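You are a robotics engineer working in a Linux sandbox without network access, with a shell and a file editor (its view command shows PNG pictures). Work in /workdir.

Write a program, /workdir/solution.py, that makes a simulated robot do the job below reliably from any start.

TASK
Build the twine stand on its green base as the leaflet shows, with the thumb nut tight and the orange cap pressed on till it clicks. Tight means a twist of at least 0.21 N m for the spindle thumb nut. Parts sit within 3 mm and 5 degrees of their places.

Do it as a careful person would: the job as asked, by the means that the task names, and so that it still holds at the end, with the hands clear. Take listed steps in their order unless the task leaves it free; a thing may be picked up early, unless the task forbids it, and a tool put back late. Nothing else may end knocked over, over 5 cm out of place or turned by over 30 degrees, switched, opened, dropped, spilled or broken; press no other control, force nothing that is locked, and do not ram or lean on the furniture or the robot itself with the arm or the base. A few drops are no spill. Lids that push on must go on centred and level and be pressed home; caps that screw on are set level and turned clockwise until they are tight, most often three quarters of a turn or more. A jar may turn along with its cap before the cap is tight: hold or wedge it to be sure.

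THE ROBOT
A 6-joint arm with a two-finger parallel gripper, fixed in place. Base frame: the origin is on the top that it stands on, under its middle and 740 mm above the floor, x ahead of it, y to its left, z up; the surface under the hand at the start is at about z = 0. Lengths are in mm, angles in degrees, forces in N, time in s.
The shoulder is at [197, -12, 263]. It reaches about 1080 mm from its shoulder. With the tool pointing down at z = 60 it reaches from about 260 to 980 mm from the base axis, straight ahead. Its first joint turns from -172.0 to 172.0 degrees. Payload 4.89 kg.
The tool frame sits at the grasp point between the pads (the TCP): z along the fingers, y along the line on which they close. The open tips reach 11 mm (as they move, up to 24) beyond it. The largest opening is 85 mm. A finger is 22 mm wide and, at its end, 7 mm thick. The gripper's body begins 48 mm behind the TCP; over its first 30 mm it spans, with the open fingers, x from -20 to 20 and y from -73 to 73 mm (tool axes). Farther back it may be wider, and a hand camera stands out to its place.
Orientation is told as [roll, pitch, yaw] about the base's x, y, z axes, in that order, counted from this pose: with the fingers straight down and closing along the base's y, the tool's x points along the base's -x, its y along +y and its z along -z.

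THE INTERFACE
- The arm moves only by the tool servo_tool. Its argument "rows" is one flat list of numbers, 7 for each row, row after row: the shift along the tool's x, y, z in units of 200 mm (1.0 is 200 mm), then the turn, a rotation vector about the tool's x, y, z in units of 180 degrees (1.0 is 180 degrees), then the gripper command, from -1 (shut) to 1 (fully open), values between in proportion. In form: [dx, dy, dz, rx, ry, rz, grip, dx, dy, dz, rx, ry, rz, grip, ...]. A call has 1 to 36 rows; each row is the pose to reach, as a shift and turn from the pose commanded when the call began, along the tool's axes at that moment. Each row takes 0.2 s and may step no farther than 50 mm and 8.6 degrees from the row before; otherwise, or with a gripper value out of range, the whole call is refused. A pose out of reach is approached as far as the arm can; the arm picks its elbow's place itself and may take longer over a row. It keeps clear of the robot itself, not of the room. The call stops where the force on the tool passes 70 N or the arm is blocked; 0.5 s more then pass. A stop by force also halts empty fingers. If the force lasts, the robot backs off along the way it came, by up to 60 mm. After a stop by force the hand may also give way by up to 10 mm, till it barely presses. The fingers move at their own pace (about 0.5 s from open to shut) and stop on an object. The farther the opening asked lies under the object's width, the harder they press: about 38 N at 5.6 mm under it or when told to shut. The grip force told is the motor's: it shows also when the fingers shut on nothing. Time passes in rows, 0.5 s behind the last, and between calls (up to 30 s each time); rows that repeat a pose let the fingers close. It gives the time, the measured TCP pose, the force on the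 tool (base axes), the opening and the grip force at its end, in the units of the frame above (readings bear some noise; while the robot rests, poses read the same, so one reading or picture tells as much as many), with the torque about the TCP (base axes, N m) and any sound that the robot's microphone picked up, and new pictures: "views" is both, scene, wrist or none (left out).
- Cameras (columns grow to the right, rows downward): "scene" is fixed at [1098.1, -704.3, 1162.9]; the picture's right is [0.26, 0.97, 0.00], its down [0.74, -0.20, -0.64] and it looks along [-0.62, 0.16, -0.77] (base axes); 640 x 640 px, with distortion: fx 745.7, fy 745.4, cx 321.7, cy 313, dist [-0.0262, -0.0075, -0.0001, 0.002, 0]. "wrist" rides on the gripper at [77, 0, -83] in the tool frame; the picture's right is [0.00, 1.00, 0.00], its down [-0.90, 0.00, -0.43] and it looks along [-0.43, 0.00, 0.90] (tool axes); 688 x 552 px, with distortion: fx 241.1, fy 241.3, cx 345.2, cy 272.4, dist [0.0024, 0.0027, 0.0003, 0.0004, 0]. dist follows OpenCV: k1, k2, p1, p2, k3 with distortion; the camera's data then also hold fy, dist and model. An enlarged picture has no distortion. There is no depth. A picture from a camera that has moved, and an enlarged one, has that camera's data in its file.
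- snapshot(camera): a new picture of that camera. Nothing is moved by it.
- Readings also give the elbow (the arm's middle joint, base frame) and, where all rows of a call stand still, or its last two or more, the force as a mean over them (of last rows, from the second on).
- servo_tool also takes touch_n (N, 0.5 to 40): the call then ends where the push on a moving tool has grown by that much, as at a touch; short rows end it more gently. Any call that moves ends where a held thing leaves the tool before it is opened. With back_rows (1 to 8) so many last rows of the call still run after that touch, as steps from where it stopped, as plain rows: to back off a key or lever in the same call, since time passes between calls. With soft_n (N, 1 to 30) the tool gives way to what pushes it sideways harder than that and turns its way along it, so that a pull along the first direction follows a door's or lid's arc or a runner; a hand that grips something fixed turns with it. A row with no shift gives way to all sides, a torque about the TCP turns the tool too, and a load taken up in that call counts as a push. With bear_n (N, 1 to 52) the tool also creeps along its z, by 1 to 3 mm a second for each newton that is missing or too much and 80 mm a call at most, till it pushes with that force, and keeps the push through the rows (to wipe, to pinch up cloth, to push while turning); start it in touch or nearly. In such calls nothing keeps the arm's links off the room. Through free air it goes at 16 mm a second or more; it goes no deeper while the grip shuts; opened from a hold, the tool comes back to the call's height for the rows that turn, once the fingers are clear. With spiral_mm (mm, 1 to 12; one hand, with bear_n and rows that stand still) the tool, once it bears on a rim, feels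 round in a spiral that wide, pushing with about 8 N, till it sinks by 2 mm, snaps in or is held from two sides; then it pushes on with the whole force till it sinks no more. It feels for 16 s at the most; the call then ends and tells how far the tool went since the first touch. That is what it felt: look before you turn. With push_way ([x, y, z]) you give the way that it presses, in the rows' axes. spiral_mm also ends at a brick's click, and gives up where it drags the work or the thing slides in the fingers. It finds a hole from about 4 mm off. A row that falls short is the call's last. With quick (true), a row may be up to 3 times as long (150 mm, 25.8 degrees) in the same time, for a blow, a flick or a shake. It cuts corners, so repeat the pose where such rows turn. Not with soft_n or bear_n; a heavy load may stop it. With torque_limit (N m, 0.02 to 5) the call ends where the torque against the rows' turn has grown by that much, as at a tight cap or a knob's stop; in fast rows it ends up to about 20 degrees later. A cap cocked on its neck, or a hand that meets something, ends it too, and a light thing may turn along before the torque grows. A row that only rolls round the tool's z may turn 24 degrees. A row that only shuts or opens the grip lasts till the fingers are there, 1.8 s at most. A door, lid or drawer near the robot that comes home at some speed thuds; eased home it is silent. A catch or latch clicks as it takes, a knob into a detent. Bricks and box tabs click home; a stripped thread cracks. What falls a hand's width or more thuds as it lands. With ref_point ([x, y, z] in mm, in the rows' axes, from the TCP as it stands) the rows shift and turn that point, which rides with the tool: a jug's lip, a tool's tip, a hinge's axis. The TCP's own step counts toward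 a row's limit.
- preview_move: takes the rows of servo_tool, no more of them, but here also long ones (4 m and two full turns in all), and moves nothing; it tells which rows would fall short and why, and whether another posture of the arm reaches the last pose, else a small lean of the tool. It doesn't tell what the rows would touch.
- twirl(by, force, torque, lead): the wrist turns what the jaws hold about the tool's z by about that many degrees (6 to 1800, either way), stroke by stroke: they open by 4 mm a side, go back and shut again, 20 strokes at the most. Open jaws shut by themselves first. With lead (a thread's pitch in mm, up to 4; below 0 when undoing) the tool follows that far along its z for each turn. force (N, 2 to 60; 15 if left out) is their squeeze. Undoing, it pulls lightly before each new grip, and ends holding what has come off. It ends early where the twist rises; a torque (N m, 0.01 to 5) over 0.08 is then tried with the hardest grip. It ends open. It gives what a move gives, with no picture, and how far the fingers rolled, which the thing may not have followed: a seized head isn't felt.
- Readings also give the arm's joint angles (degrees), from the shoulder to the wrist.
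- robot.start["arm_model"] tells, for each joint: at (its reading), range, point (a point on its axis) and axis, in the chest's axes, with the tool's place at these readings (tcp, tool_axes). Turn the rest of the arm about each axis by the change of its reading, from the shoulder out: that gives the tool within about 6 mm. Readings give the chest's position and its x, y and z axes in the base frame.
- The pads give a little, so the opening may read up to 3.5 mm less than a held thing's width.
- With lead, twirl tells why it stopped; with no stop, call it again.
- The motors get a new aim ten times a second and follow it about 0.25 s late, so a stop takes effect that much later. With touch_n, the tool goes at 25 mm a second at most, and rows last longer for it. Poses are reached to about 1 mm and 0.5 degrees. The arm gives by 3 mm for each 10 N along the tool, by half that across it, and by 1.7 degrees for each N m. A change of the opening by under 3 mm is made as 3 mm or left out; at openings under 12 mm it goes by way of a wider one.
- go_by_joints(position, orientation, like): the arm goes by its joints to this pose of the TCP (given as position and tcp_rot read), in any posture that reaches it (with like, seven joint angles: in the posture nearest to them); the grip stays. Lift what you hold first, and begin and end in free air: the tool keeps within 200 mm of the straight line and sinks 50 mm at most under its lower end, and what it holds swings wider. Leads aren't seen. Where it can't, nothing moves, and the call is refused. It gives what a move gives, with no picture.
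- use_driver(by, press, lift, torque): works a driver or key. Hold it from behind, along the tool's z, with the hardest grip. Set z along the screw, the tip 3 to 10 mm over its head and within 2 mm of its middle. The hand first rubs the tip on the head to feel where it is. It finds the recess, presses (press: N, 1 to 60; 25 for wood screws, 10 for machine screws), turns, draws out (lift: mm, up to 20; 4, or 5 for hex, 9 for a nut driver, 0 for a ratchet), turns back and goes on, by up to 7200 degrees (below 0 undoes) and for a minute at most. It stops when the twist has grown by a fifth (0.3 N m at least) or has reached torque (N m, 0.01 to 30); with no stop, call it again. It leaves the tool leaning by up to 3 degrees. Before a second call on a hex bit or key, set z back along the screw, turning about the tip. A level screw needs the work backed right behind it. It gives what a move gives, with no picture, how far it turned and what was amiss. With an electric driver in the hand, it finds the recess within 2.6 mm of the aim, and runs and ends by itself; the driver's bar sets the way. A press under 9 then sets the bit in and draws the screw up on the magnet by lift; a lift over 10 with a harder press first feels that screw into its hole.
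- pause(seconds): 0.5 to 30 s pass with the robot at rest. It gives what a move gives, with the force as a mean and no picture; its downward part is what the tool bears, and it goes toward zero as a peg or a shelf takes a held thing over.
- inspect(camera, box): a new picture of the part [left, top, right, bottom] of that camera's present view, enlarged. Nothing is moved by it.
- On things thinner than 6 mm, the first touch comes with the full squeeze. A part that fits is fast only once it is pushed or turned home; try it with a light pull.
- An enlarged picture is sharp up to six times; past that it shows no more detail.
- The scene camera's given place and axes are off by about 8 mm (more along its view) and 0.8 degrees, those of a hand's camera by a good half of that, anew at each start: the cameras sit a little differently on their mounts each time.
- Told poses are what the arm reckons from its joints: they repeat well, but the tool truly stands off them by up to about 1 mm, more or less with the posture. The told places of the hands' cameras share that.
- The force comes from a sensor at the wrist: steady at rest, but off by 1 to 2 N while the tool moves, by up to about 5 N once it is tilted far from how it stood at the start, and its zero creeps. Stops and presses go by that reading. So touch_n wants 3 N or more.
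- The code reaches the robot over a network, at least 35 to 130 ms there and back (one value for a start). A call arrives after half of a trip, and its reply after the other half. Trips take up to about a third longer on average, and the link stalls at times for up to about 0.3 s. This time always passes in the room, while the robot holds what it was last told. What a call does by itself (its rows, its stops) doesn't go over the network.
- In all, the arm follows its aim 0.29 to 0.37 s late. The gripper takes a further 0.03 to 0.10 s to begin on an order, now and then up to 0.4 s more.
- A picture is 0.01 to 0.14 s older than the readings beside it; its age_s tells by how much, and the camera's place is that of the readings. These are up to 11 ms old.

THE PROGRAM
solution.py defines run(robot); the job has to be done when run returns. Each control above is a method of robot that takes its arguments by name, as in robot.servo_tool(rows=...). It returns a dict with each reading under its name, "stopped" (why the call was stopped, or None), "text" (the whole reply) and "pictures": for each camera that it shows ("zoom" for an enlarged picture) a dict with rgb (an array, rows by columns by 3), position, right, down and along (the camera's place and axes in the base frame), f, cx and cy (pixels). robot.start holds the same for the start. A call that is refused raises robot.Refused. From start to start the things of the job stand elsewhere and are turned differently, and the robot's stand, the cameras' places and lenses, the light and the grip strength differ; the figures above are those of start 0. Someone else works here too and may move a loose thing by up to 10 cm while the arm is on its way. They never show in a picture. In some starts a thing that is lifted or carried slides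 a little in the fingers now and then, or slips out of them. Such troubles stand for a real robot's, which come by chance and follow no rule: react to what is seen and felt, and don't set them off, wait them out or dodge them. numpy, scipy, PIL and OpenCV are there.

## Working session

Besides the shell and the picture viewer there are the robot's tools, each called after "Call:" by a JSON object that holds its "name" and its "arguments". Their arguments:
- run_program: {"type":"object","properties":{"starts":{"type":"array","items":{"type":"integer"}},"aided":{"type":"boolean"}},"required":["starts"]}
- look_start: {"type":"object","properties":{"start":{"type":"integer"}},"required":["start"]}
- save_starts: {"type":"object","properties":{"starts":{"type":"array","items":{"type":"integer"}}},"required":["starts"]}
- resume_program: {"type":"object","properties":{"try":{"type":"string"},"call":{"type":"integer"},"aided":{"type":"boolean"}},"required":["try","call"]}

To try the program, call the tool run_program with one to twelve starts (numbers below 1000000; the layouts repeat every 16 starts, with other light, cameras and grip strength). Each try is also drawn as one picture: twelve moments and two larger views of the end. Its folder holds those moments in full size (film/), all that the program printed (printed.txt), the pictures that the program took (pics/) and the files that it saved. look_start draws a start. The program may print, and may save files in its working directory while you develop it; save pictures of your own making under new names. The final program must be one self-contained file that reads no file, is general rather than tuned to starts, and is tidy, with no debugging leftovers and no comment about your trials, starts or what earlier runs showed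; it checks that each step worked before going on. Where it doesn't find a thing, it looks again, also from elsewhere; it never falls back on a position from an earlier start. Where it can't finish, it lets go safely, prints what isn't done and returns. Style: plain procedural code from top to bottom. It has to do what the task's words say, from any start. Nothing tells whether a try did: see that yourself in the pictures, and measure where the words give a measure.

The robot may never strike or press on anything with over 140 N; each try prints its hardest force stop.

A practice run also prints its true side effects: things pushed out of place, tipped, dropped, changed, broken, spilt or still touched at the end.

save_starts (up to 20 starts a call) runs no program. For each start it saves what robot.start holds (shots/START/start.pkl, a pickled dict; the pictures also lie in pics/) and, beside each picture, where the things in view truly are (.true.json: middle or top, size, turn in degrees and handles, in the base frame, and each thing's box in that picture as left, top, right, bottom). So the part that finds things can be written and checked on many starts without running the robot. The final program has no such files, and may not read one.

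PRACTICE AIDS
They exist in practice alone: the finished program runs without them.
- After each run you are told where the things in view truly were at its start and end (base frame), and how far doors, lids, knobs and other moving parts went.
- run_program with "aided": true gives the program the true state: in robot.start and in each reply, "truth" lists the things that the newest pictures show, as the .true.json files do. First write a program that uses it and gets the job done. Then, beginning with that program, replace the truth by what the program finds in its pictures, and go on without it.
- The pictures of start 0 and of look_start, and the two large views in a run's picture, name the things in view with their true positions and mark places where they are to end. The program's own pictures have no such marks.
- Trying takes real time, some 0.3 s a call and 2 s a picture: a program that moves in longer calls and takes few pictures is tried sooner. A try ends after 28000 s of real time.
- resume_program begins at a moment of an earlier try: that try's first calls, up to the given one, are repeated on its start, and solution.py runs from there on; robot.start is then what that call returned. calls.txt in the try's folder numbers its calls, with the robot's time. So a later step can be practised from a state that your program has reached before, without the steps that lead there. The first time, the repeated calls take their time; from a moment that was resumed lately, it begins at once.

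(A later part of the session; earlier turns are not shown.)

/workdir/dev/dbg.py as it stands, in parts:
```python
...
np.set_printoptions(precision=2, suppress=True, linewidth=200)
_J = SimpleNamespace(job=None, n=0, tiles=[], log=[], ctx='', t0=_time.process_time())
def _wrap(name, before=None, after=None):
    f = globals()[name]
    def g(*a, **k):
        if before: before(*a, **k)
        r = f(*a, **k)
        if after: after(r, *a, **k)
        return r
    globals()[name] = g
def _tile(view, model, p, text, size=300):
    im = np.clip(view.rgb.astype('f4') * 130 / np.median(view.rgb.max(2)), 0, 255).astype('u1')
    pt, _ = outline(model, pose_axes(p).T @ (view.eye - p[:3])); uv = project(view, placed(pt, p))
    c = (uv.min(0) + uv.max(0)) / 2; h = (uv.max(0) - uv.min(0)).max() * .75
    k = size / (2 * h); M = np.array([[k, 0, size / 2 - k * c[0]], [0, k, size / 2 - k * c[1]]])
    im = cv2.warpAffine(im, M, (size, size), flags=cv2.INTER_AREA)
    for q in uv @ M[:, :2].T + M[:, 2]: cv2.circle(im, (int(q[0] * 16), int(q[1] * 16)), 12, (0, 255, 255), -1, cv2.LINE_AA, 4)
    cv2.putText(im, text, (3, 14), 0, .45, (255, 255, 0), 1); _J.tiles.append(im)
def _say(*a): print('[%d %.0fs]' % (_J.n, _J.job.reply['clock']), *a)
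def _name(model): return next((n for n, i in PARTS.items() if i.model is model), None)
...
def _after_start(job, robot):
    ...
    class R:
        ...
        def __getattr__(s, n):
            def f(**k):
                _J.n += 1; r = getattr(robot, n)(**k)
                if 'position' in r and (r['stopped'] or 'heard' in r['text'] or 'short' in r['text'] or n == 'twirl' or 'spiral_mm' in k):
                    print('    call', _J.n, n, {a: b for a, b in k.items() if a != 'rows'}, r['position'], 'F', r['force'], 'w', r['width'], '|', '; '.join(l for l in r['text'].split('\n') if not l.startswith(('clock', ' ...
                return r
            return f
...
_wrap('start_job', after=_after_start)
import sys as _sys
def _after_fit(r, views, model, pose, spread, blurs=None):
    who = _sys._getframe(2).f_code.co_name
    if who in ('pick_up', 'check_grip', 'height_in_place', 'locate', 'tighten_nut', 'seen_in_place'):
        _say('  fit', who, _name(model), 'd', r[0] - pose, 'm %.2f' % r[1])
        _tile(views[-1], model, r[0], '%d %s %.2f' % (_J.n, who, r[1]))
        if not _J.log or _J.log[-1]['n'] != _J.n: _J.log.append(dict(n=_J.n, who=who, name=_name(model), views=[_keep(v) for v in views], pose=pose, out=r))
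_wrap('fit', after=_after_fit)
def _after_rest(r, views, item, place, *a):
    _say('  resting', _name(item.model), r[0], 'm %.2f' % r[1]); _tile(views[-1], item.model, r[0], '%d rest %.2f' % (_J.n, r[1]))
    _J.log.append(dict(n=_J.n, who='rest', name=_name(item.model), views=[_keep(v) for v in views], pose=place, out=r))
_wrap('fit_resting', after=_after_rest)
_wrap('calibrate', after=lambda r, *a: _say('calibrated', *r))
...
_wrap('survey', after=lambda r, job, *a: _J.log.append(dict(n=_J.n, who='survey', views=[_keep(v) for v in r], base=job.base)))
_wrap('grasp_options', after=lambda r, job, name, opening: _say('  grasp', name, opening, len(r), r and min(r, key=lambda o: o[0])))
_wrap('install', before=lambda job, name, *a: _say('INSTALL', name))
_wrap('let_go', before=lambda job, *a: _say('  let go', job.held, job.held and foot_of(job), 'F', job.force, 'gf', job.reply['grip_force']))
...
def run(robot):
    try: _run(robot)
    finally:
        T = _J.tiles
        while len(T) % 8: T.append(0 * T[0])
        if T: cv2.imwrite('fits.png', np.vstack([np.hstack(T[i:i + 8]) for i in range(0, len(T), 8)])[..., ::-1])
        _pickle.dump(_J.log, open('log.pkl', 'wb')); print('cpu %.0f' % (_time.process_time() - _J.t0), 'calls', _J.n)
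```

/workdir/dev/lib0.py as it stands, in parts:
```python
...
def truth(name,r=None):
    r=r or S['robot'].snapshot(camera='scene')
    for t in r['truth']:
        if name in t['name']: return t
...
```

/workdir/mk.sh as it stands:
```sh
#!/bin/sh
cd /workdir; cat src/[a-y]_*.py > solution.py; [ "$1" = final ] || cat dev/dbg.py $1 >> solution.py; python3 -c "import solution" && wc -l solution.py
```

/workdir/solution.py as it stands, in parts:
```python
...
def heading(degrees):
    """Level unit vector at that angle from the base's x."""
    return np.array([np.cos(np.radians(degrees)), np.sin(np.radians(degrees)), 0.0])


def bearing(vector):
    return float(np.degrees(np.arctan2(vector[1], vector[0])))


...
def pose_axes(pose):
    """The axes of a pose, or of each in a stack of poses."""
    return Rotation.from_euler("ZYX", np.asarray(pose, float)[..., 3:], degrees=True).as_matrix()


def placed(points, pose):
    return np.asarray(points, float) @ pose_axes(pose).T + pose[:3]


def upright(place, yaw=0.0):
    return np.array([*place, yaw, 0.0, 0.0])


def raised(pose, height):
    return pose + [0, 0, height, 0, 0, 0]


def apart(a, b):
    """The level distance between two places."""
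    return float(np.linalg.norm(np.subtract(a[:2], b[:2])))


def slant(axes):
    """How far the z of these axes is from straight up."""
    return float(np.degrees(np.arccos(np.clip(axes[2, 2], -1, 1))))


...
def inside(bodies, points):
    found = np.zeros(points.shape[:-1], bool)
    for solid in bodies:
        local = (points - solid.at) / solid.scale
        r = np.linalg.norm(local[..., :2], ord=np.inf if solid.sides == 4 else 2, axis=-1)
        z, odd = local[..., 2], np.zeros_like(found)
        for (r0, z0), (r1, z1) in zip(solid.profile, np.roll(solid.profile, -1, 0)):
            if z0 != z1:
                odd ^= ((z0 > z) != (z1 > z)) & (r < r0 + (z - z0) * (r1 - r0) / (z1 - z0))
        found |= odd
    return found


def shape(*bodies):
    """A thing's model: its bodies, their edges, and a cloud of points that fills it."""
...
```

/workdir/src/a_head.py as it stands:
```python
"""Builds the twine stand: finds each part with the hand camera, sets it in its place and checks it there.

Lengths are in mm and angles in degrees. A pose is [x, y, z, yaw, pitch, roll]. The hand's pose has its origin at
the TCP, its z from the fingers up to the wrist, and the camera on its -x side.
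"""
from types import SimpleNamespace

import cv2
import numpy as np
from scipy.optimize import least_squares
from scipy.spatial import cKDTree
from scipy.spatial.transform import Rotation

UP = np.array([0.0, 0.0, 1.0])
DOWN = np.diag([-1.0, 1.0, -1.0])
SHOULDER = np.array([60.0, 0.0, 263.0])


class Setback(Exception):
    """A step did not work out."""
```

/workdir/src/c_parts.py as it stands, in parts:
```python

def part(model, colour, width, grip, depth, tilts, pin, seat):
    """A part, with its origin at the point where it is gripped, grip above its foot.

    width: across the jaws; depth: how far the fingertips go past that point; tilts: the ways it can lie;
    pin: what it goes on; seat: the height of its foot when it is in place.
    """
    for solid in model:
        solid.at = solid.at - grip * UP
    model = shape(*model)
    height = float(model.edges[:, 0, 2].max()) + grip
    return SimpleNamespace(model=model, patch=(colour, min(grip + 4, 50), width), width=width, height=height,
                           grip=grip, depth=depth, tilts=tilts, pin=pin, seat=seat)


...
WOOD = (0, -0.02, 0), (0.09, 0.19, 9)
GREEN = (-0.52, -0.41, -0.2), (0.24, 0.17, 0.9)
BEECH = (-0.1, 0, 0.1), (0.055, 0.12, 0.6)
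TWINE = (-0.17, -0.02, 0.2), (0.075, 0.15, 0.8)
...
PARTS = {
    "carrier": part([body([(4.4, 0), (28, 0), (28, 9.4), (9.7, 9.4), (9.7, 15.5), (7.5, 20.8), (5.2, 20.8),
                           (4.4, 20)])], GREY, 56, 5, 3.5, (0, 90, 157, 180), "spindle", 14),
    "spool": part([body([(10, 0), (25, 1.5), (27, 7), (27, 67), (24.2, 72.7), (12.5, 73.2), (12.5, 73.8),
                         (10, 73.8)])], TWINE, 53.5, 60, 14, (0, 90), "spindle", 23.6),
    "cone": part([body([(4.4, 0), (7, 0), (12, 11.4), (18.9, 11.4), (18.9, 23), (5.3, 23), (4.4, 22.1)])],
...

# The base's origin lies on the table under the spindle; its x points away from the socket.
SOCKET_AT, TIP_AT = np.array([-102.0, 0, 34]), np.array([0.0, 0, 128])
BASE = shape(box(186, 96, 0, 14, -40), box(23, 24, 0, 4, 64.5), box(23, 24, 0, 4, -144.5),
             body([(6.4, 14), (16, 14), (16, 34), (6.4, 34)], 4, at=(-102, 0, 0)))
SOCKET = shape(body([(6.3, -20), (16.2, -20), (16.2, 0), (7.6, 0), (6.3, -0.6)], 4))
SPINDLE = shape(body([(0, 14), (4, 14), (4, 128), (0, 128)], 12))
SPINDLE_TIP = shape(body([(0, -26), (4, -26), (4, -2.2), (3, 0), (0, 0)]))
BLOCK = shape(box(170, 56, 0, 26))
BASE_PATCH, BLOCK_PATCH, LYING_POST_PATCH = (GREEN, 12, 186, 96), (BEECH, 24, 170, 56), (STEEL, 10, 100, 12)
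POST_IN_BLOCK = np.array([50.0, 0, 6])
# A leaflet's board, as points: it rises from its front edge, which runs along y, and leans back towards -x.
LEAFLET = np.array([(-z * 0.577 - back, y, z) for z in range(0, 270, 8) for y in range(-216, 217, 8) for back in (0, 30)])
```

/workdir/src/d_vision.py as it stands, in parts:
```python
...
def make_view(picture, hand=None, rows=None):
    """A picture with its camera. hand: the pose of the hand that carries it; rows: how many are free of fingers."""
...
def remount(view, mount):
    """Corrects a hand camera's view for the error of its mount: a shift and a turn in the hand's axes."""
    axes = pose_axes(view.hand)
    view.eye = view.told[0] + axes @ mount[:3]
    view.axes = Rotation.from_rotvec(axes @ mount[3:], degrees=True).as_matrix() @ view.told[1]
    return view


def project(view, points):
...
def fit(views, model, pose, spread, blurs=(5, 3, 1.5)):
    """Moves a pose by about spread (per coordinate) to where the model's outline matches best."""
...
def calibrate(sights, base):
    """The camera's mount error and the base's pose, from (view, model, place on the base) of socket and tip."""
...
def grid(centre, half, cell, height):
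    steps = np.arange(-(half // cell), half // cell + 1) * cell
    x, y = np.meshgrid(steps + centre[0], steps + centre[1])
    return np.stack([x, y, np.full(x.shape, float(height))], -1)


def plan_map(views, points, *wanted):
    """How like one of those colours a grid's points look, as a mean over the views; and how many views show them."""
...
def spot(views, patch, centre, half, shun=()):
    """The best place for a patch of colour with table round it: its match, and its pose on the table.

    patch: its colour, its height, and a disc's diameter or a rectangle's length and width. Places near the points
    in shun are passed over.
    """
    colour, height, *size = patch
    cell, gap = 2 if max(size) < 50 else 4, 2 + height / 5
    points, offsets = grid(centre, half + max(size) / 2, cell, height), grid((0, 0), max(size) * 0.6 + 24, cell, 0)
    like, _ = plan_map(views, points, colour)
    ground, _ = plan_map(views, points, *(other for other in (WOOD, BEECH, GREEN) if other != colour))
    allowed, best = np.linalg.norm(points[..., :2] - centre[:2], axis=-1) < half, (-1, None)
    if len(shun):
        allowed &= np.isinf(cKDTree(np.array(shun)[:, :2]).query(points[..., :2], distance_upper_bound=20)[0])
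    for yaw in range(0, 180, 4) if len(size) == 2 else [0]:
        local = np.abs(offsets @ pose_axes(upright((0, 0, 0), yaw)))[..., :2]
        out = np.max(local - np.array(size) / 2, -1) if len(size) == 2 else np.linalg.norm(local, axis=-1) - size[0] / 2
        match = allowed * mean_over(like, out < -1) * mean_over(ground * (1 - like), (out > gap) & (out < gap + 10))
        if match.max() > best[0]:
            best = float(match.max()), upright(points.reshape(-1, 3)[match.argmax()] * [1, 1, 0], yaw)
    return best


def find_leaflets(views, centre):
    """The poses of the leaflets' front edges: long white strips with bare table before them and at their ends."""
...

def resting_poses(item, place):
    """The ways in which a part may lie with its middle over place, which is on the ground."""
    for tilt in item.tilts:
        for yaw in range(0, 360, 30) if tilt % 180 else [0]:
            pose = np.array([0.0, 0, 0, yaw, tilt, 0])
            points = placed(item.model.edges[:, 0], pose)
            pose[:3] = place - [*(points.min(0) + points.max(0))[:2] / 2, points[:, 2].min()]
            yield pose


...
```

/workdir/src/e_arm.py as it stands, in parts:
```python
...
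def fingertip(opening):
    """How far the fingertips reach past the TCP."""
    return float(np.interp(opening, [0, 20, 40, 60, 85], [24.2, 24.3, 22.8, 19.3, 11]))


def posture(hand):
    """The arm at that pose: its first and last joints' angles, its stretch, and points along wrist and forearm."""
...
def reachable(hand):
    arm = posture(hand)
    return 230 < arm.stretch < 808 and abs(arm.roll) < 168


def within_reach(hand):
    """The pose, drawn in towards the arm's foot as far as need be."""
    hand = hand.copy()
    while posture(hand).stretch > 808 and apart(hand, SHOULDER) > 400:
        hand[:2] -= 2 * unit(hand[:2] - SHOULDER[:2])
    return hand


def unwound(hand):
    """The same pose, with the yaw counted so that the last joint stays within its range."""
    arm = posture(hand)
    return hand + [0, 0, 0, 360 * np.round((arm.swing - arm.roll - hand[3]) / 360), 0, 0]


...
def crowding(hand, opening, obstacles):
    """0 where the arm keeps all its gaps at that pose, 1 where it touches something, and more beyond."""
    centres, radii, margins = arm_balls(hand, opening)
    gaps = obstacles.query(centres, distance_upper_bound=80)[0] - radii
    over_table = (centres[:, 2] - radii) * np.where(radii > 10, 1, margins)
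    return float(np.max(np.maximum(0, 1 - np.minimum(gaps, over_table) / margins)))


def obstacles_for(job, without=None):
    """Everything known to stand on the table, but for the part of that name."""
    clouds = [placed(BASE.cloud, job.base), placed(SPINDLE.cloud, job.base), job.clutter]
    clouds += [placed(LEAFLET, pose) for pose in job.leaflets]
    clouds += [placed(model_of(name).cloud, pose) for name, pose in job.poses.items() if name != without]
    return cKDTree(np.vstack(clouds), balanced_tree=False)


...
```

```bash
cd /workdir && cp -r src src_v1 && python3 - <<'E'
import re
def sub(f,a,b,cnt=1):
    s=open(f).read(); assert a in s,(f,a); open(f,'w').write(s.replace(a,b,cnt))
sub('src/a_head.py','''class Setback(Exception):
    """A step did not work out."""
''','''class Setback(Exception):
    """A step did not work out, and is worth another try."""


class Impasse(Exception):
    """The job cannot go on."""
''')
sub('src/c_parts.py','''LEAFLET = np.array([(-z * 0.577 - back, y, z) for z in range(0, 270, 8) for y in range(-216, 217, 8) for back in (0, 30)])''',
'''LEAFLET = np.array([(-z * 0.577 - back, y, z)
                    for z in range(0, 270, 8) for y in range(-216, 217, 8) for back in (0, 30)])
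BEHIND_LEAFLET = np.array([(-x, y, 0) for x in range(20, 300, 20) for y in range(-220, 221, 20)])''')
sub('src/c_parts.py','''    for solid in model:
        solid.at = solid.at - grip * UP
    model = shape(*model)
    height = float(model.edges[:, 0, 2].max()) + grip
    return SimpleNamespace(model=model, patch=(colour, min(grip + 4, 50), width), width=width, height=height,
                           grip=grip, depth=depth, tilts=tilts, pin=pin, seat=seat)
''','''    for solid in bodies:
        solid.at = solid.at - grip * UP
    model = shape(*bodies)
    height = float(model.edges[:, 0, 2].max()) + grip
    return SimpleNamespace(model=model, patch=(colour, min(grip + 4, 50), width), square=bodies[0].sides == 4,
                           width=width, height=height, middle=(height / 2 - grip) * UP, size=max(width, height),
                           grip=grip, depth=depth, tilts=tilts, pin=pin, seat=seat)
''')
sub('src/c_parts.py','def part(model,','def part(bodies,')
s=open('src/d_vision.py').read()
s=s[:s.index('def resting_poses')]+'''def resting_poses(item, ground):
    """The ways in which a part may lie with its middle over that pose on the ground."""
    for tilt in item.tilts:
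        for turn in range(0, 360 if tilt % 180 else 90 if item.square else 30, 30):
            pose = np.array([0.0, 0, 0, ground[3] + turn, tilt, 0])
            points = placed(item.model.edges[:, 0], pose)
            pose[:3] = ground[:3] - [*(points.min(0) + points.max(0))[:2] / 2, points[:, 2].min()]
            yield pose


def fit_resting(views, item, ground):
    """How a part lies near that pose on the ground, and how well that matches the close views."""
    def refit(pose, size, blurs):
        turn, sway = 3 * size * (item.square or bool(pose[4] % 180)), 0.7 * (item.square and size == 1)
        return fit(views, item.model, pose, [size, size, size / 4, turn, sway, sway], blurs)

    rough = [refit(pose, 3, (5,)) for pose in resting_poses(item, ground)]
    rough = rough[:1] + sorted(rough[1:], key=lambda found: -found[1])[:3]
    fine = [refit(pose, 1, (3, 1.5)) for pose, _ in rough]
    return max(fine, key=lambda found: found[1] + 0.02 * (found[0][4] == 0))
'''
s=s.replace('''        out = np.max(local - np.array(size) / 2, -1) if len(size) == 2 else np.linalg.norm(local, axis=-1) - size[0] / 2
''','''        out = np.max((local if len(size) == 2 else np.linalg.norm(local, axis=-1)[..., None]) - np.divide(size, 2), -1)
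''')
open('src/d_vision.py','w').write(s)

s=open('src/e_arm.py').read()
a=s.index('def obstacles_for')
s=s[:a]+'''def load_crowding(job, hand, obstacles):
    """The same for the part in the hand, if there is one."""
    if not job.held:
        return 0.0
    points = placed(placed(PARTS[job.held].model.edges[::4, 0], job.in_hand), hand)
    return float(1 - min(obstacles.query(points, distance_upper_bound=20)[0].min(), 20) / 20)


def model_of(name):
    return BLOCK if name == "block" else PARTS[name].model


def known_things(job, without=None):
    """Points that fill everything known to stand on the table, but for the part of that name."""
    clouds = [placed(BASE.cloud, job.base), placed(SPINDLE.cloud, job.base)]
    clouds += [placed(LEAFLET, pose) for pose in job.leaflets]
    clouds += [placed(model_of(name).cloud, pose) for name, pose in job.poses.items() if name != without]
    return np.vstack(clouds)


def obstacles_for(job, without=None):
    return cKDTree(np.vstack([known_things(job, without), job.clutter]), balanced_tree=False)


# ---------------------------------------------------------------- moving and looking

def note(job, reply):
    """Takes in a reply's readings, and notices a click or a part that has left the fingers."""
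    job.reply, job.width = reply, reply["width"]
    job.hand = unwound(np.array([*reply["position"], *reply["tcp_rot"][::-1]], float))
    job.force = np.array(reply.get("mean force", reply["force"]), float)
    job.clicked |= "snap" in reply["text"] or "click" in reply["text"]
    if job.held and (job.width < PARTS[job.held].width - 3.5 or "left the tool" in reply["text"]):
        name, job.held = job.held, None
        job.poses[name] = upright([*placed(job.in_hand[:3], job.hand)[:2], PARTS[name].grip])
        raise Setback(f"the {name} slipped out of the fingers")
    return reply


def steps_to(start, end, step=45):
    count = int(np.ceil(max(1, np.linalg.norm(end[:3] - start[:3]) / step, np.abs(end - start)[3:].sum() / 8)))
    return [start + (end - start) * k / count for k in range(1, count + 1)]


def rows_for(job, start, route):
    """Poses as the rows of a call that begins at start."""
    tool, rows = pose_axes(start) @ DOWN, []
    for pose in route:
        turn = Rotation.from_matrix(tool.T @ pose_axes(pose) @ DOWN).as_rotvec()
        rows += [*(pose[:3] - start[:3]) @ tool / 200, *turn / np.pi, job.opening / 42.5 - 1]
    return [float(value) for value in rows]


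def follow(job, route, **options):
    """Moves the hand through these poses. False where the move was stopped or fell short."""
    for first in range(0, len(route), 36):
        rows = rows_for(job, route[first - 1] if first else job.hand, route[first:first + 36])
        reply = note(job, job.robot.servo_tool(rows=rows, **options))
        if reply["stopped"] or "out of reach" in reply["text"]:
            return False
    return True


def glide(job, hand, step=45, **options):
    return follow(job, steps_to(job.hand, unwound(hand), step) + ([] if options else [unwound(hand)]), **options)


def shift(job, vector, step=10, **options):
    return glide(job, job.hand + [*vector, 0, 0, 0], step, **options)


def set_jaws(job, opening):
    job.opening = min(opening, 85)
    follow(job, [job.hand])


def route_to(job, hand):
    """The way up, across and down to a pose, at the lowest level where it is clear."""
    hand, obstacles, routes = unwound(hand), obstacles_for(job), []
    for level in 175, 215, 255, 305:
        high = [within_reach(np.r_[end[:2], max(end[2], level), end[3:]]) for end in (job.hand, hand)]
        tight = max(max(crowding(pose, job.opening, obstacles), load_crowding(job, pose, obstacles))
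                    for pose in steps_to(*high, 20))
        routes += [(tight, level, steps_to(job.hand, high[0]) + steps_to(*high) + steps_to(high[1], hand))]
        if tight < 0.3:
            break
    return min(routes)[2]


def passable(job, hand):
    """Whether the arm can get to a pose without meeting its own body or the end of a joint."""
    if not reachable(hand):
        return False
    route = route_to(job, hand)
    rows = rows_for(job, job.hand, route[::-1][::len(route) // 37 + 1][::-1])
    return "every row is in reach" in job.robot.preview_move(rows=rows)["text"]


def first_passable(job, options):
    """Of (cost, hand pose, ...) options, the cheapest that the arm can get to, counting in its wrist's turn."""
    for option in sorted(options, key=lambda option: option[0] + abs(unwound(option[1])[3] - job.hand[3]) / 100)[:40]:
        if passable(job, option[1]):
            return option
    raise Setback("a place is out of the arm's reach")


def best_pose(job, options, without=None):
    """Of (cost, hand pose) options, the best pose once its crowding is counted in."""
    obstacles = obstacles_for(job, without)
    return first_passable(job, [(cost + 100 * crowding(hand, job.opening, obstacles) ** 2, hand)
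                                for cost, hand in options if reachable(hand)])[1]


def travel(job, hand):
    if not follow(job, route_to(job, hand) + [unwound(hand)]) or np.linalg.norm(job.hand[:3] - hand[:3]) > 8:
        raise Setback("the arm was held up on its way")


def swing_out(job, hand):
    """From wherever the arm starts to a high pose, with the wrist going round the arm's foot."""
    ends = []
    for pose in job.hand, unwound(hand):
        swing, wrist = posture(pose).swing, pose[:3] + 242 * pose_axes(pose)[:, 2] - SHOULDER
        ends += [np.r_[swing, wrist @ heading(swing), wrist[2], pose[3:]]]
    route = []
    for way in np.linspace(*ends, 37)[1:]:
        wrist = SHOULDER + way[1] * heading(way[0]) + 134 * heading(way[0] + 90) + way[2] * UP
        pose = np.r_[wrist - 242 * pose_axes(way)[:, 2], way[3:]]
        route += steps_to(route[-1] if route else job.hand, pose)
    follow(job, route)


def wide_view(job):
    return remount(make_view(job.robot.snapshot(camera="wrist")["pictures"]["wrist"], job.hand, 290), job.mount)


def close_view(job, point, radius):
    """An enlarged picture of the ball of that radius round a point."""
    lens, axes = job.lens, pose_axes(job.hand)
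    eye = job.hand[:3] + axes @ (lens.eye + job.mount[:3])
    camera = SimpleNamespace(eye=eye, axes=axes @ lens.axes, f=lens.f, centre=lens.centre, dist=lens.dist)
    size = np.array(lens.rgb.shape[1::-1])
    half = size * np.clip(lens.f[0] * radius / max((point - eye) @ camera.axes[:, 2], 1) / size[1], 1 / 12, 0.45)
    middle = np.clip(project(camera, point), half, size - half)
    reply = job.robot.inspect(camera="wrist", box=[int(value) for value in (*middle - half, *middle + half)])
    return remount(make_view(reply["pictures"]["zoom"], job.hand), job.mount)


def go_look(job, point, height, ahead, yaw=None):
    """Brings the TCP to that height, and that far past a point: at 77 the camera is straight over it."""
    options = []
    for turn in range(-180, 180, 20):
        hand = upright([*point[:2], height], turn + (job.hand[3] if yaw is None else yaw))
        hand[:3] += ahead * heading(hand[3])
        options += [(apart(hand, within_reach(hand)) / 4 + abs(turn) / 4 * (yaw is not None), within_reach(hand))]
    travel(job, best_pose(job, options))
    if job.opening < 60:
        set_jaws(job, 60)


def quarter_turn(job):
    """The hand's yaw after a quarter turn towards the middle of its range."""
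    return job.hand[3] + (90 if posture(job.hand).roll > 0 else -90)
'''
open('src/e_arm.py','w').write(s)
E
cat > src/f_find.py <<'E'


# ---------------------------------------------------------------- finding things

def find_base(job):
    """Finds the base from the scene camera, then from above; if it isn't there, looks round the arm for it."""
    scene = make_view(job.robot.start["pictures"]["scene"])
    places = [spot([scene], BASE_PATCH, SHOULDER, 1100)[1][:3]]
    places += [SHOULDER + 600 * heading(bearing(places[0]) + turn) for turn in (0, -30, 30, -60, 60)]
    shift(job, UP * max(0, 335 - job.hand[2]), 30)
    for place in places:
        swing_out(job, within_reach(upright([*place[:2], 330], bearing(place))))
        match, rough = spot([wide_view(job)], BASE_PATCH, place, 400)
        if match > 0.35:
            glide(job, within_reach(upright([*(rough[:3] + 77 * heading(job.hand[3]))[:2], 330], job.hand[3])))
            view = close_view(job, rough[:3], 160)
            ends = [upright(rough[:3] + 40 * heading(yaw), yaw) for yaw in (rough[3], rough[3] + 180)]
            job.base, _ = max((fit([view], BASE, end, [4, 4, 0, 2, 0, 0]) for end in ends), key=lambda found: found[1])
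            return
    raise Impasse("the green base was not found")


def sight_base(job):
    """Looks closely at the spindle and the socket from three sides, which also tells how the camera is mounted."""
    for _ in range(3):
        sights, swing = [], posture(job.base).swing
        for yaw in swing + np.array([120, 0, -120]):
            for model, place, radius in (SOCKET, SOCKET_AT, 40), (SPINDLE_TIP, TIP_AT, 25):
                for ahead in 77, 0:
                    go_look(job, placed(place, job.base), 160, ahead, yaw)
                    sights += [(close_view(job, placed(place, job.base), radius), model, place)]
        job.mount, job.base, miss = calibrate(sights, job.base)
        if miss < 2:
            return
    raise Impasse("the spindle and the socket could not be made out")


def survey(job, centre, radius):
    """Wide views from high up, in a ring round centre."""
    views = []
    for turn in -150, -90, -30, 30, 90, 150:
        yaw = posture(upright(centre)).swing + turn
        hand = within_reach(upright([*(centre + (77 - radius) * heading(yaw))[:2], 325], yaw))
        if passable(job, hand):
            travel(job, hand)
            views += [wide_view(job)]
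    return views


def ground_under(job, place):
    """The height of what a thing at that place would lie on."""
    for model, pose, top in (BASE, job.base, 34), (BASE, job.base, 14), (BLOCK, job.poses.get("block"), 26):
        if pose is not None and inside(model.bodies, ([[*place[:2], top - 2]] - pose[:3]) @ pose_axes(pose))[0]:
            return float(top)
    return 0.0


def loose_things(job):
    return ["block"] + [name for name in PARTS if name not in job.done and name != job.held]


def post_in_block(job, views):
    """The poses that the post may have in its block, the likelier first."""
    block, item = job.poses["block"], PARTS["post"]
    ends = [upright(placed(POST_IN_BLOCK + item.grip * UP, upright(block[:3], yaw)), yaw) for yaw in block[3] + (0, 180)]
    return sorted(ends, key=lambda end: -fit(views, item.model, end, [1, 1, 0, 0, 0, 0], (1.5,))[1])


def spot_thing(job, views, name, centre, half):
    """Looks for a thing near centre and notes roughly where it is. False if it isn't seen there."""
    leads = job.false_leads.get(name, [])
    for pose in post_in_block(job, views) if name == "post" and "block" in job.poses else []:
        if apart(pose, centre) < half and all(apart(pose, lead) > 20 for lead in leads):
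            job.poses[name] = pose
            return True
    shun = [*leads, *(point for pose in job.leaflets for point in placed(BEHIND_LEAFLET, pose))]
    shun += [job.poses[other][:3] for other in job.done]
    if name == "spool" and "block" in job.poses:
        shun += list(placed(BLOCK.cloud[::10], job.poses["block"]))
    if name == "weight" and "carrier" in job.poses:
        shun += [job.poses["carrier"][:3]]
    patches = [(BLOCK_PATCH, 0.3)] if name == "block" else [(PARTS[name].patch, 0.2)]
    for patch, least in [(LYING_POST_PATCH, 0.3)] * (name == "post") + patches:
        match, pose = spot(views, patch, centre, half, shun)
        if match > least:
            if name == "block":
                job.poses[name], _ = fit(views, BLOCK, pose, [2, 2, 0, 1.5, 0, 0], (2, 1.5))
            else:
                job.poses[name] = raised(pose, ground_under(job, pose) + PARTS[name].grip)
            return True
    return False


def note_clutter(job, views, centre, half):
    """Marks as obstacles whatever these views show there that is neither table nor a known thing."""
    points = grid(centre, half, 4, 0)
    odd = plan_map(views, points, WOOD)[1] > 0.9
    for view in views:
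        plain, seen = plan_map([view], points, WOOD, BEECH, TWINE, GREEN)
        odd &= (plain < 0.3) | (seen < 0.9)
    places = points[cv2.morphologyEx(odd.astype("u1"), cv2.MORPH_OPEN, np.ones((3, 3))) > 0]
    places = places[cKDTree(known_things(job)[:, :2]).query(places[:, :2])[0] > 9]
    elsewhere = np.max(np.abs(job.clutter[:, :2] - centre[:2]), axis=1) > half
    job.clutter = np.vstack([job.clutter[elsewhere], *(places + height * UP for height in range(4, 65, 10))])


def look_around(job, radius=170):
    """Surveys the table and notes where the leaflets, the block, the loose parts and the bare patches are."""
    centre = placed([-40, 0, 0], job.base)
    views = survey(job, centre, radius)
    job.leaflets = job.leaflets or find_leaflets(views, centre)
    for name in loose_things(job):
        spot_thing(job, views, name, centre, 350 + radius)
    points = grid(centre, 380, 5, 0)
    room = 5 * cv2.distanceTransform((plan_map(views, points, WOOD)[0] > 0.45).astype("u1"), cv2.DIST_L2, 5)
    job.bare = points[20:-20:4, 20:-20:4].reshape(-1, 3), room[20:-20:4, 20:-20:4].ravel()


def look_closely(job, name):
    """Looks for a part round where it was last seen, and notes exactly how it lies. False if it isn't there."""
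    item, place, wide = PARTS[name], job.poses[name][:3], []
    for side in range(2):
        go_look(job, place, 250, 77, quarter_turn(job) if side else None)
        wide += [wide_view(job)]
    for other in loose_things(job):
        if other not in (name, "post") and other in job.poses and apart(job.poses[other], place) < 150:
            spot_thing(job, wide, other, job.poses[other], 110)
    if not spot_thing(job, wide, name, place, 130):
        return False
    rough, views = job.poses[name], []
    beside_stand = apart(rough, placed([-50, 0, 0], job.base)) < 130
    for ahead in 0, 77:
        yaw = quarter_turn(job) if ahead else bearing(job.base - rough) if beside_stand else None
        go_look(job, rough, max(155, rough[2] + item.height - item.grip + 45), ahead, yaw)
        views += [close_view(job, placed(item.middle, rough), 25 + 0.6 * item.size)]
    pose, match = fit_resting(views, item, raised(rough, -item.grip))
    if match < (0.38 if name == "spool" else 0.42):
        job.false_leads.setdefault(name, []).append(rough[:3])
        return False
    job.poses[name] = pose
    note_clutter(job, wide, pose, 130)
    return True


def locate(job, name):
    """Finds a loose part: where it was, else by surveying the table in ever wider rings, twice over."""
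    for radii in (170, 170, 220, 270), (120, 220, 320, 370):
        job.false_leads[name] = []
        for radius in radii:
            if name not in job.poses:
                look_around(job, radius)
            for _ in range(2):
                leads = len(job.false_leads[name])
                if name in job.poses and look_closely(job, name):
                    return
                if len(job.false_leads[name]) == leads:
                    break
            job.poses.pop(name, None)
    raise Impasse(f"the {name} was not found")
E
cat > src/g_work.py <<'E'


# ---------------------------------------------------------------- picking up

def grasp_options(job, name):
    """The ways to take a part as it lies: (cost, the hand's pose, the part's pose in the hand, the jaws' opening)."""
    item, pose, options = PARTS[name], job.poses[name], []
    obstacles, floor = obstacles_for(job, name), ground_under(job, pose) + 1.5
    pitches = [sign * pitch for pitch in (8, 15, 25, 35, 45, 60, 75, 90, 105, 120, 135) for sign in (1, -1)]
    for spin in range(0, 360, 90 if item.square else 15):
        for pitch in 0, *pitches:
            axes = pose_axes(pose) @ pose_axes([0, 0, 0, spin, -pitch, 0])
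            if slant(axes) > 61 or abs(axes[2, 1]) > 0.5:
                continue
            for off_centre in 0, 7 * np.sign(axes[2, 0]):
                corner = (11 - abs(off_centre)) * abs(axes[2, 0]) + (item.width / 2 + 7) * abs(axes[2, 1])
                depth = min(item.depth, (pose[2] - floor - corner) / axes[2, 2])
                if depth > 2.5:
                    break
            in_hand = np.array([-off_centre, 0, depth - fingertip(item.width), 0, pitch, 0])
            hand = np.r_[pose[:3] - axes @ in_hand[:3], Rotation.from_matrix(axes).as_euler("ZYX", degrees=True)]
            above = hand + [*30 * axes[:, 2], 0, 0, 0]
            if depth < -1 or not reachable(hand) or not reachable(raised(above, 40)):
                continue
            cost = slant(axes) / 2 + abs(pitch) / 2 + 30 * (abs(pitch) > 45) + abs(hand[5]) + 3 * (item.depth - depth)
            for room, extra in (16, 0), (7, 8):
                tight = max(crowding(place, opening, obstacles) for place, opening in
                            ((hand, item.width + room), (above, item.width + room), (hand, item.width)))
                options += [(cost + extra + 100 * tight ** 2 + 1000 * (tight > 1), hand, in_hand, item.width + room)]
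    return options


def pick_up(job, name):
    """Finds a part, grips it and lifts it."""
    item = PARTS[name]
    locate(job, name)
    _, hand, in_hand, job.opening = first_passable(job, grasp_options(job, name))
    axis, pose = pose_axes(hand)[:, 2], job.poses[name]
    headroom = placed(item.model.cloud, pose)[:, 2].max() - pose[2] + item.depth
    travel(job, within_reach(hand + [*30 * axis + max(headroom - 10, 0) * UP, 0, 0, 0]))
    view = close_view(job, placed(item.middle, pose), 25 + 0.6 * item.size)
    seen, match = fit([view], item.model, pose, [1, 1, 0, 0, 0, 0], (3, 1.5))
    if match < 0.36 or apart(seen, pose) > 5:
        raise Setback(f"the {name} is no longer where it was")
    hand[:2] += seen[:2] - pose[:2]
    glide(job, hand + [*30 * axis, 0, 0, 0], 20)
    glide(job, hand, 5, touch_n=6)
    if np.linalg.norm(job.hand[:3] - hand[:3]) > 3:
        shift(job, 40 * axis)
        raise Setback(f"the fingers met something beside the {name}")
    set_jaws(job, 0)
    if abs(job.width - item.width) > 2.5:
        set_jaws(job, item.width + 16)
        shift(job, 40 * axis)
        raise Setback(f"the fingers missed the {name}")
    in_hand[:3] = (seen[:3] - job.hand[:3]) @ pose_axes(job.hand) * [1, 0, 1]
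    job.held, job.in_hand = name, in_hand
    del job.poses[name]
    glide(job, within_reach(raised(job.hand, 35)), 7)


def check_grip(job):
    """Sees how the held part sits in the fingers now."""
    item, axes = PARTS[job.held], pose_axes(job.hand)
    view = close_view(job, placed(placed(item.middle, job.in_hand), job.hand), 12 + 0.55 * item.size)
    view.eye, view.axes = (view.eye - job.hand[:3]) @ axes, axes.T @ view.axes
    still, match = fit([view], item.model, job.in_hand, [0.5, 0.3, 0, 0, 0.5 * item.square, 0], (3, 1.5))
    slid, better = fit([view], item.model, job.in_hand, [4, 0.2, 4, 0, 5, 0], (8, 5, 3, 1.5))
    job.in_hand = slid if better > match + 0.1 else still


# ---------------------------------------------------------------- putting down

def hand_for(job, foot, yaw):
    """The hand's pose that stands the held part upright with its foot at that place."""
    hand = np.array([0, 0, 0, yaw, -job.in_hand[4], 0])
    hand[:3] = foot + PARTS[job.held].grip * UP - pose_axes(hand) @ job.in_hand[:3]
    return hand


def foot_of(job):
    return placed(placed(-PARTS[job.held].grip * UP, job.in_hand), job.hand)


def let_go(job, pose):
    """Opens the fingers and draws them back from the held part, which is left at that pose."""
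    job.poses[job.held], job.held = pose, None
    set_jaws(job, job.width + 12)
    shift(job, 25 * pose_axes(job.hand)[:, 2])


def set_aside(job):
    """Sets the held part down on bare table, as nearly upright as the hand can turn it; or flat, if it is tall."""
    item, (places, room), options = PARTS[job.held], job.bare, []
    room = np.minimum(room, obstacles_for(job).query(places + 10 * UP)[0])
    merit = np.minimum(room, 90) - np.linalg.norm(places - job.base[:3], axis=1) / 10
    aim = -job.in_hand[4]
    if abs(aim) > 50 and item.height > item.width:
        aim -= 90 * np.sign(aim)
    for pitch in {float(np.clip(aim, -limit, limit)) for limit in (35, 45, 55)}:
        for yaw in range(0, 360, 30):
            points = placed(placed(item.model.cloud, job.in_hand), np.array([0, 0, 0, yaw, pitch, 0]))
            lowest = [*points.mean(0)[:2], points[:, 2].min()]
            options += [(abs(aim - pitch) - merit[k], np.r_[places[k] - lowest, yaw, pitch, 0])
                        for k in np.argsort(-merit)[:40:4]]
    hand = best_pose(job, options)
    travel(job, raised(hand, 25))
    shift(job, -27 * UP, 2, touch_n=3)
    let_go(job, upright([*placed(placed(item.middle, job.in_hand), job.hand)[:2], item.grip]))


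def target_of(job, name):
    """The top of what a part goes on or into."""
    pin = PARTS[name].pin
    if pin == "post":
        return placed([0, 0, PARTS["post"].height - PARTS["post"].grip], job.poses["post"])
    return placed(TIP_AT if pin == "spindle" else SOCKET_AT, job.base)


def carry_to(job, foot, yaw):
    """Carries the held part to stand with its foot at that place, and corrects for any slide on the way."""
    travel(job, hand_for(job, foot, yaw))
    for _ in range(3):
        check_grip(job)
        error = np.linalg.norm(foot_of(job) - foot) + abs(job.hand[4] + job.in_hand[4])
        glide(job, hand_for(job, foot, yaw), 10)
        if error < 2.5:
            break


def thread_on(job, top, yaw):
    """Starts the held part on the pin or into the socket whose top that is, by feel if need be."""
    for width in 4, 6, 8:
        carry_to(job, top + 15 * UP, yaw)
        shift(job, (top[2] + 3 - foot_of(job)[2]) * UP, 4, touch_n=5)
        shift(job, -10 * UP, 1, touch_n=5)
        if foot_of(job)[2] > top[2] - 4:
            down = [float(value) for value in -UP @ pose_axes(job.hand) @ DOWN]
            follow(job, [job.hand] * 2, bear_n=5, spiral_mm=width, push_way=down)
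        if foot_of(job)[2] < top[2] - 4:
            return
        shift(job, 10 * UP)
    raise Setback(f"the {job.held} would not go on")


def put_on(job, name):
    """Puts the held part on its pin, or into the socket, and lowers it as far as it goes or the hand has room."""
    item, top = PARTS[name], target_of(job, name)
    deepest = np.array([*top[:2], max(item.seat, top[2] - 40)])
    hands = [hand_for(job, deepest, job.base[3] + turn) for turn in range(0, 360, 90 if item.square else 15)]
    thread_on(job, top, best_pose(job, [(abs(posture(hand).roll) / 50, hand) for hand in hands
                                        if reachable(raised(hand, top[2] + 15 - deepest[2]))])[3])
    obstacles, drop, most = obstacles_for(job), 0, foot_of(job)[2] - item.seat + 3
    limit = max(0.8, crowding(job.hand, job.width, obstacles))
    while drop < most and crowding(raised(job.hand, -drop - 1), job.width, obstacles) <= limit:
        drop += 1
    shift(job, -drop * UP, 2, touch_n=5)
    shift(job, 3 * UP)
    let_go(job, upright([*top[:2], item.seat + item.grip], job.base[3]))


# ---------------------------------------------------------------- checking and finishing

def height_in_place(job, name):
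    """Looks at a part on its pin from two sides: how far it stands above its seat, or None if it isn't there."""
    item, top, views = PARTS[name], target_of(job, name), []
    seated = upright([*top[:2], item.seat + item.grip], job.base[3])
    for side in range(2):
        go_look(job, top, 175, 0, quarter_turn(job) if side else None)
        views += [close_view(job, placed(item.middle, seated), 20 + 0.6 * item.size)]
    sway = 0.7 * item.square
    pose, match = fit(views, item.model, seated, [0.7, 0.7, 3, 0, sway, sway])
    if match < 0.36 or apart(pose, top) > 4:
        return None
    job.poses[name] = pose
    return pose[2] - seated[2]


def in_place(job, name):
    """Whether a part is on its pin and down on its seat; the nut may also be anywhere down its thread."""
    height = height_in_place(job, name)
    return height is not None and -3 - NUT_RUN * (name == "nut") < height < 3


def tighten_nut(job):
    """Runs the nut down its thread and makes it tight."""
    item = PARTS["nut"]
    job.opening = item.width + 14
    place = [*job.base[:2], job.poses["nut"][2] + fingertip(item.width) - 3]
    hands = [upright(place, yaw) for yaw in range(0, 360, 15)]
    hand = best_pose(job, [(abs(posture(hand).roll), hand) for hand in hands], "nut")
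    travel(job, raised(hand, 25))
    glide(job, hand, 5, touch_n=6)
    tight = False
    for _ in range(5):
        tight = tight or "rose to the torque" in note(job, job.robot.twirl(by=720, lead=1.25, torque=0.3))["text"]
    shift(job, 30 * UP)
    height = height_in_place(job, "nut")
    if not tight or height is None or abs(height + NUT_RUN) > 2.5:
        raise Setback("the nut is not tight yet")


def press_cap(job):
    """Presses the cap home with the shut fingertips."""
    item, pose = PARTS["cap"], job.poses["cap"]
    job.opening = 0
    place = [*pose[:2], pose[2] + item.height - item.grip + fingertip(0) + 6]
    travel(job, best_pose(job, [(0, upright(place, yaw)) for yaw in range(0, 360, 15)]))
    free = job.force[2]
    shift(job, -12 * UP, 1, touch_n=3)
    for _ in range(20):
        if job.force[2] - free < (15 if job.clicked else 35):
            follow(job, [raised(job.hand, -1)] * 3)
    shift(job, 30 * UP)
    if not job.clicked or not in_place(job, "cap"):
        raise Setback("the cap has not clicked home")


def clear_way(job, name):
    """Moves aside any loose part that lies where this one goes."""
    for other in loose_things(job)[1:]:
        room = (PARTS[name].width + PARTS[other].width) / 2 + 8
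        if other != name and other in job.poses and apart(job.poses[other], target_of(job, name)) < room:
            pick_up(job, other)
            set_aside(job)


def try_part(job, name):
    """One try at getting a part into its place and making it fast."""
    if not (name in job.poses and apart(job.poses[name], target_of(job, name)) < 12 and in_place(job, name)):
        clear_way(job, name)
        pick_up(job, name)
        check_grip(job)
        if abs(job.in_hand[4]) > 50:
            raise Setback(f"the {name} has to be turned over first")
        job.clicked = False
        put_on(job, name)
        if not in_place(job, name):
            raise Setback(f"the {name} is not in its place")
    if name == "nut":
        tighten_nut(job)
    if name == "cap":
        press_cap(job)


def free_hand(job):
    """Draws the hand up clear of things, and sets down whatever it holds."""
    try:
        glide(job, within_reach(raised(job.hand, max(0, 215 - job.hand[2]))), 20)
        if job.held:
            set_aside(job)
    except Setback as setback:
        print(setback)


def install(job, name):
    for _ in range(12):
        try:
            if not job.held:
                try_part(job, name)
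                return
        except Setback as setback:
            print(setback)
        free_hand(job)
    raise Impasse(f"the {name} could not be fitted")


def start_job(robot):
    """All that is known about the robot and the table."""
    job = SimpleNamespace(robot=robot, opening=85, mount=np.zeros(6), held=None, in_hand=None, clicked=False, base=None,
                          leaflets=[], poses={}, clutter=np.zeros((0, 3)), bare=None, false_leads={}, done=[])
    note(job, robot.start)
    job.lens, axes = make_view(robot.start["pictures"]["wrist"]), pose_axes(job.hand)
    job.lens.eye, job.lens.axes = (job.lens.eye - job.hand[:3]) @ axes, axes.T @ job.lens.axes
    return job


def run(robot):
    job = start_job(robot)
    try:
        find_base(job)
        look_around(job)
        sight_base(job)
        for name in PARTS:
            install(job, name)
            job.done += [name]
    except (Setback, Impasse, robot.Refused) as trouble:
        print(trouble)
    free_hand(job)
    left = [name for name in PARTS if name not in job.done]
    print("Not fitted: " + ", ".join(left) if left else "The twine stand is built.")
E
python3 - <<'E'
def sub(f,a,b,cnt=1):
    s=open(f).read(); assert a in s,(f,a); open(f,'w').write(s.replace(a,b,cnt))
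sub('/workdir/src/c_parts.py','''
# The base's origin''','''NUT_RUN = 7  # how far the nut runs down its thread from where it first sits

# The base's origin''')
d='/workdir/dev/dbg.py'
sub(d,"lambda r, job, name, opening: _say('  grasp', name, opening, len(r), r and min(r, key=lambda o: o[0]))","lambda r, job, name: _say('  grasp', name, len(r), r and min(r, key=lambda o: o[0]))")
sub(d,"_wrap('install', before=lambda job, name, *a: _say('INSTALL', name))","""def _before_try(job, name):
    _say('TRY', name); _J.states[_J.n] = _pickle.dumps({k: v for k, v in vars(job).items() if k not in ('robot', 'reply')})
_wrap('try_part', before=_before_try)""")
sub(d,"tiles=[],","tiles=[], states={}, truth=None,")
sub(d,"_J.n += 1; r = getattr(robot, n)(**k)\n","""_J.n += 1; r = getattr(robot, n)(**k)
                if n == 'inspect': _J.truth = r.get('truth')
                if n == 'preview_move' and 'every row is in' not in r['text']: print('    preview', r['text'][:110].strip())
""")
sub(d,"""        _say('  fit', who, _name(model), 'd', r[0] - pose, 'm %.2f' % r[1])""","""        _say('  fit', who, _name(model), 'd', r[0] - pose, 'm %.2f' % r[1], *_true(_name(model), who, r[0]))""")
sub(d,"pose=pose, out=r))","pose=pose, out=r, truth=_thing(_name(model)), hand=_J.job.hand))")
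sub(d,"pose=place, out=r))","pose=place, out=r, truth=_thing(_name(item.model))))")
sub(d,"'m %.2f' % r[1]); _tile(views[-1], item.model","'m %.2f' % r[1], *_true(_name(item.model), 'rest', r[0])); _tile(views[-1], item.model")
sub(d,"import sys as _sys\n","""import sys as _sys
_NAMES = dict(carrier='spool carrier', spool='twine spool', cone='centring cone', nut='spindle thumb nut', post='square guide post', pulley='guide pulley', weight='drag weight', cap='post cap')
def _thing(name):
    t = _J.truth['things'] if isinstance(_J.truth, dict) else _J.truth or []
    return next((x for x in t if x['name'] == _NAMES.get(name)), None)
def _true(name, who, pose):
    t = _thing(name)
    if not t: return []
    mid = placed(PARTS[name].middle, pose); c = np.array(t['centre'])
    if who == 'check_grip': c = (c - _J.job.hand[:3]) @ pose_axes(_J.job.hand)
    return ['| true-est', (c - mid).round(1), 'tilt', t['tilt']]
""")
sub(d,"_pickle.dump(_J.log, open('log.pkl', 'wb'));","_pickle.dump(_J.log, open('log.pkl', 'wb')); _pickle.dump(_J.states, open('states.pkl', 'wb')); print('.' * 1500);")
E
./mk.sh; awk 'length>120' src/*.py; python3 -m pyflakes solution.py 2>&1 | head
```

```text
1149 solution.py
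    ends = [upright(placed(POST_IN_BLOCK + item.grip * UP, upright(block[:3], yaw)), yaw) for yaw in block[3] + (0, 180)]
python3.13: No module named pyflakes
```

```bash
cd /workdir && cat > dev/ed.py <<'E'
def sub(f,a,b,cnt=1):
    f=f if '/' in f else __import__('glob').glob('/workdir/src/%s_*.py'%f)[0]
    s=open(f).read(); assert a in s,(f,a); open(f,'w').write(s.replace(a,b,cnt))
def fn(f,name,new):
    "replace a whole top-level function"
    import re,glob
    f=glob.glob('/workdir/src/%s_*.py'%f)[0]; s=open(f).read()
    m=re.search(r'^def %s\(.*?(?=^\n\n(def |# ---|class )|\Z)'%name,s,re.S|re.M); assert m,name
    open(f,'w').write(s[:m.start()]+new.strip('\n')+'\n'+s[m.end():])
E
python3 - <<'E'
exec(open('/workdir/dev/ed.py').read())
fn('f','post_in_block','''
def post_in_block(job, views):
    """The poses that the post may have in its block: first the one that it was seen in, else the likelier."""
    block, item, last = job.poses["block"], PARTS["post"], job.poses.get("post")
    blocks = block, block + [0, 0, 0, 180, 0, 0]
    ends = [upright(placed(POST_IN_BLOCK + item.grip * UP, pose), pose[3]) for pose in blocks]
    return sorted(ends, key=lambda end: (last is None or apart(end, last) > 15,
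                                         -fit(views, item.model, end, [1, 1, 0, 0, 0, 0], (1.5,))[1]))
''')
sub('f','if other not in (name, "post") and other in job.poses','if other != name and other in job.poses')
E
./mk.sh
cat > rep.sh <<'E'
#!/bin/sh
# prints the notable lines of runs
for d in /workdir/runs/$1; do echo "== $(basename $d)"; grep -v -e '^\[' -e TOUCH -e 'rolled: 720' -e '^\.\.\.' -e 'rose to the torque' $d/printed.txt | sed -e 's/; the commanded pose.*//' -e "s/'push_way.*}//" | cut -c1-${2:-170} | head -${3:-25}; done
E
chmod +x rep.sh
```

```text
1151 solution.py
```

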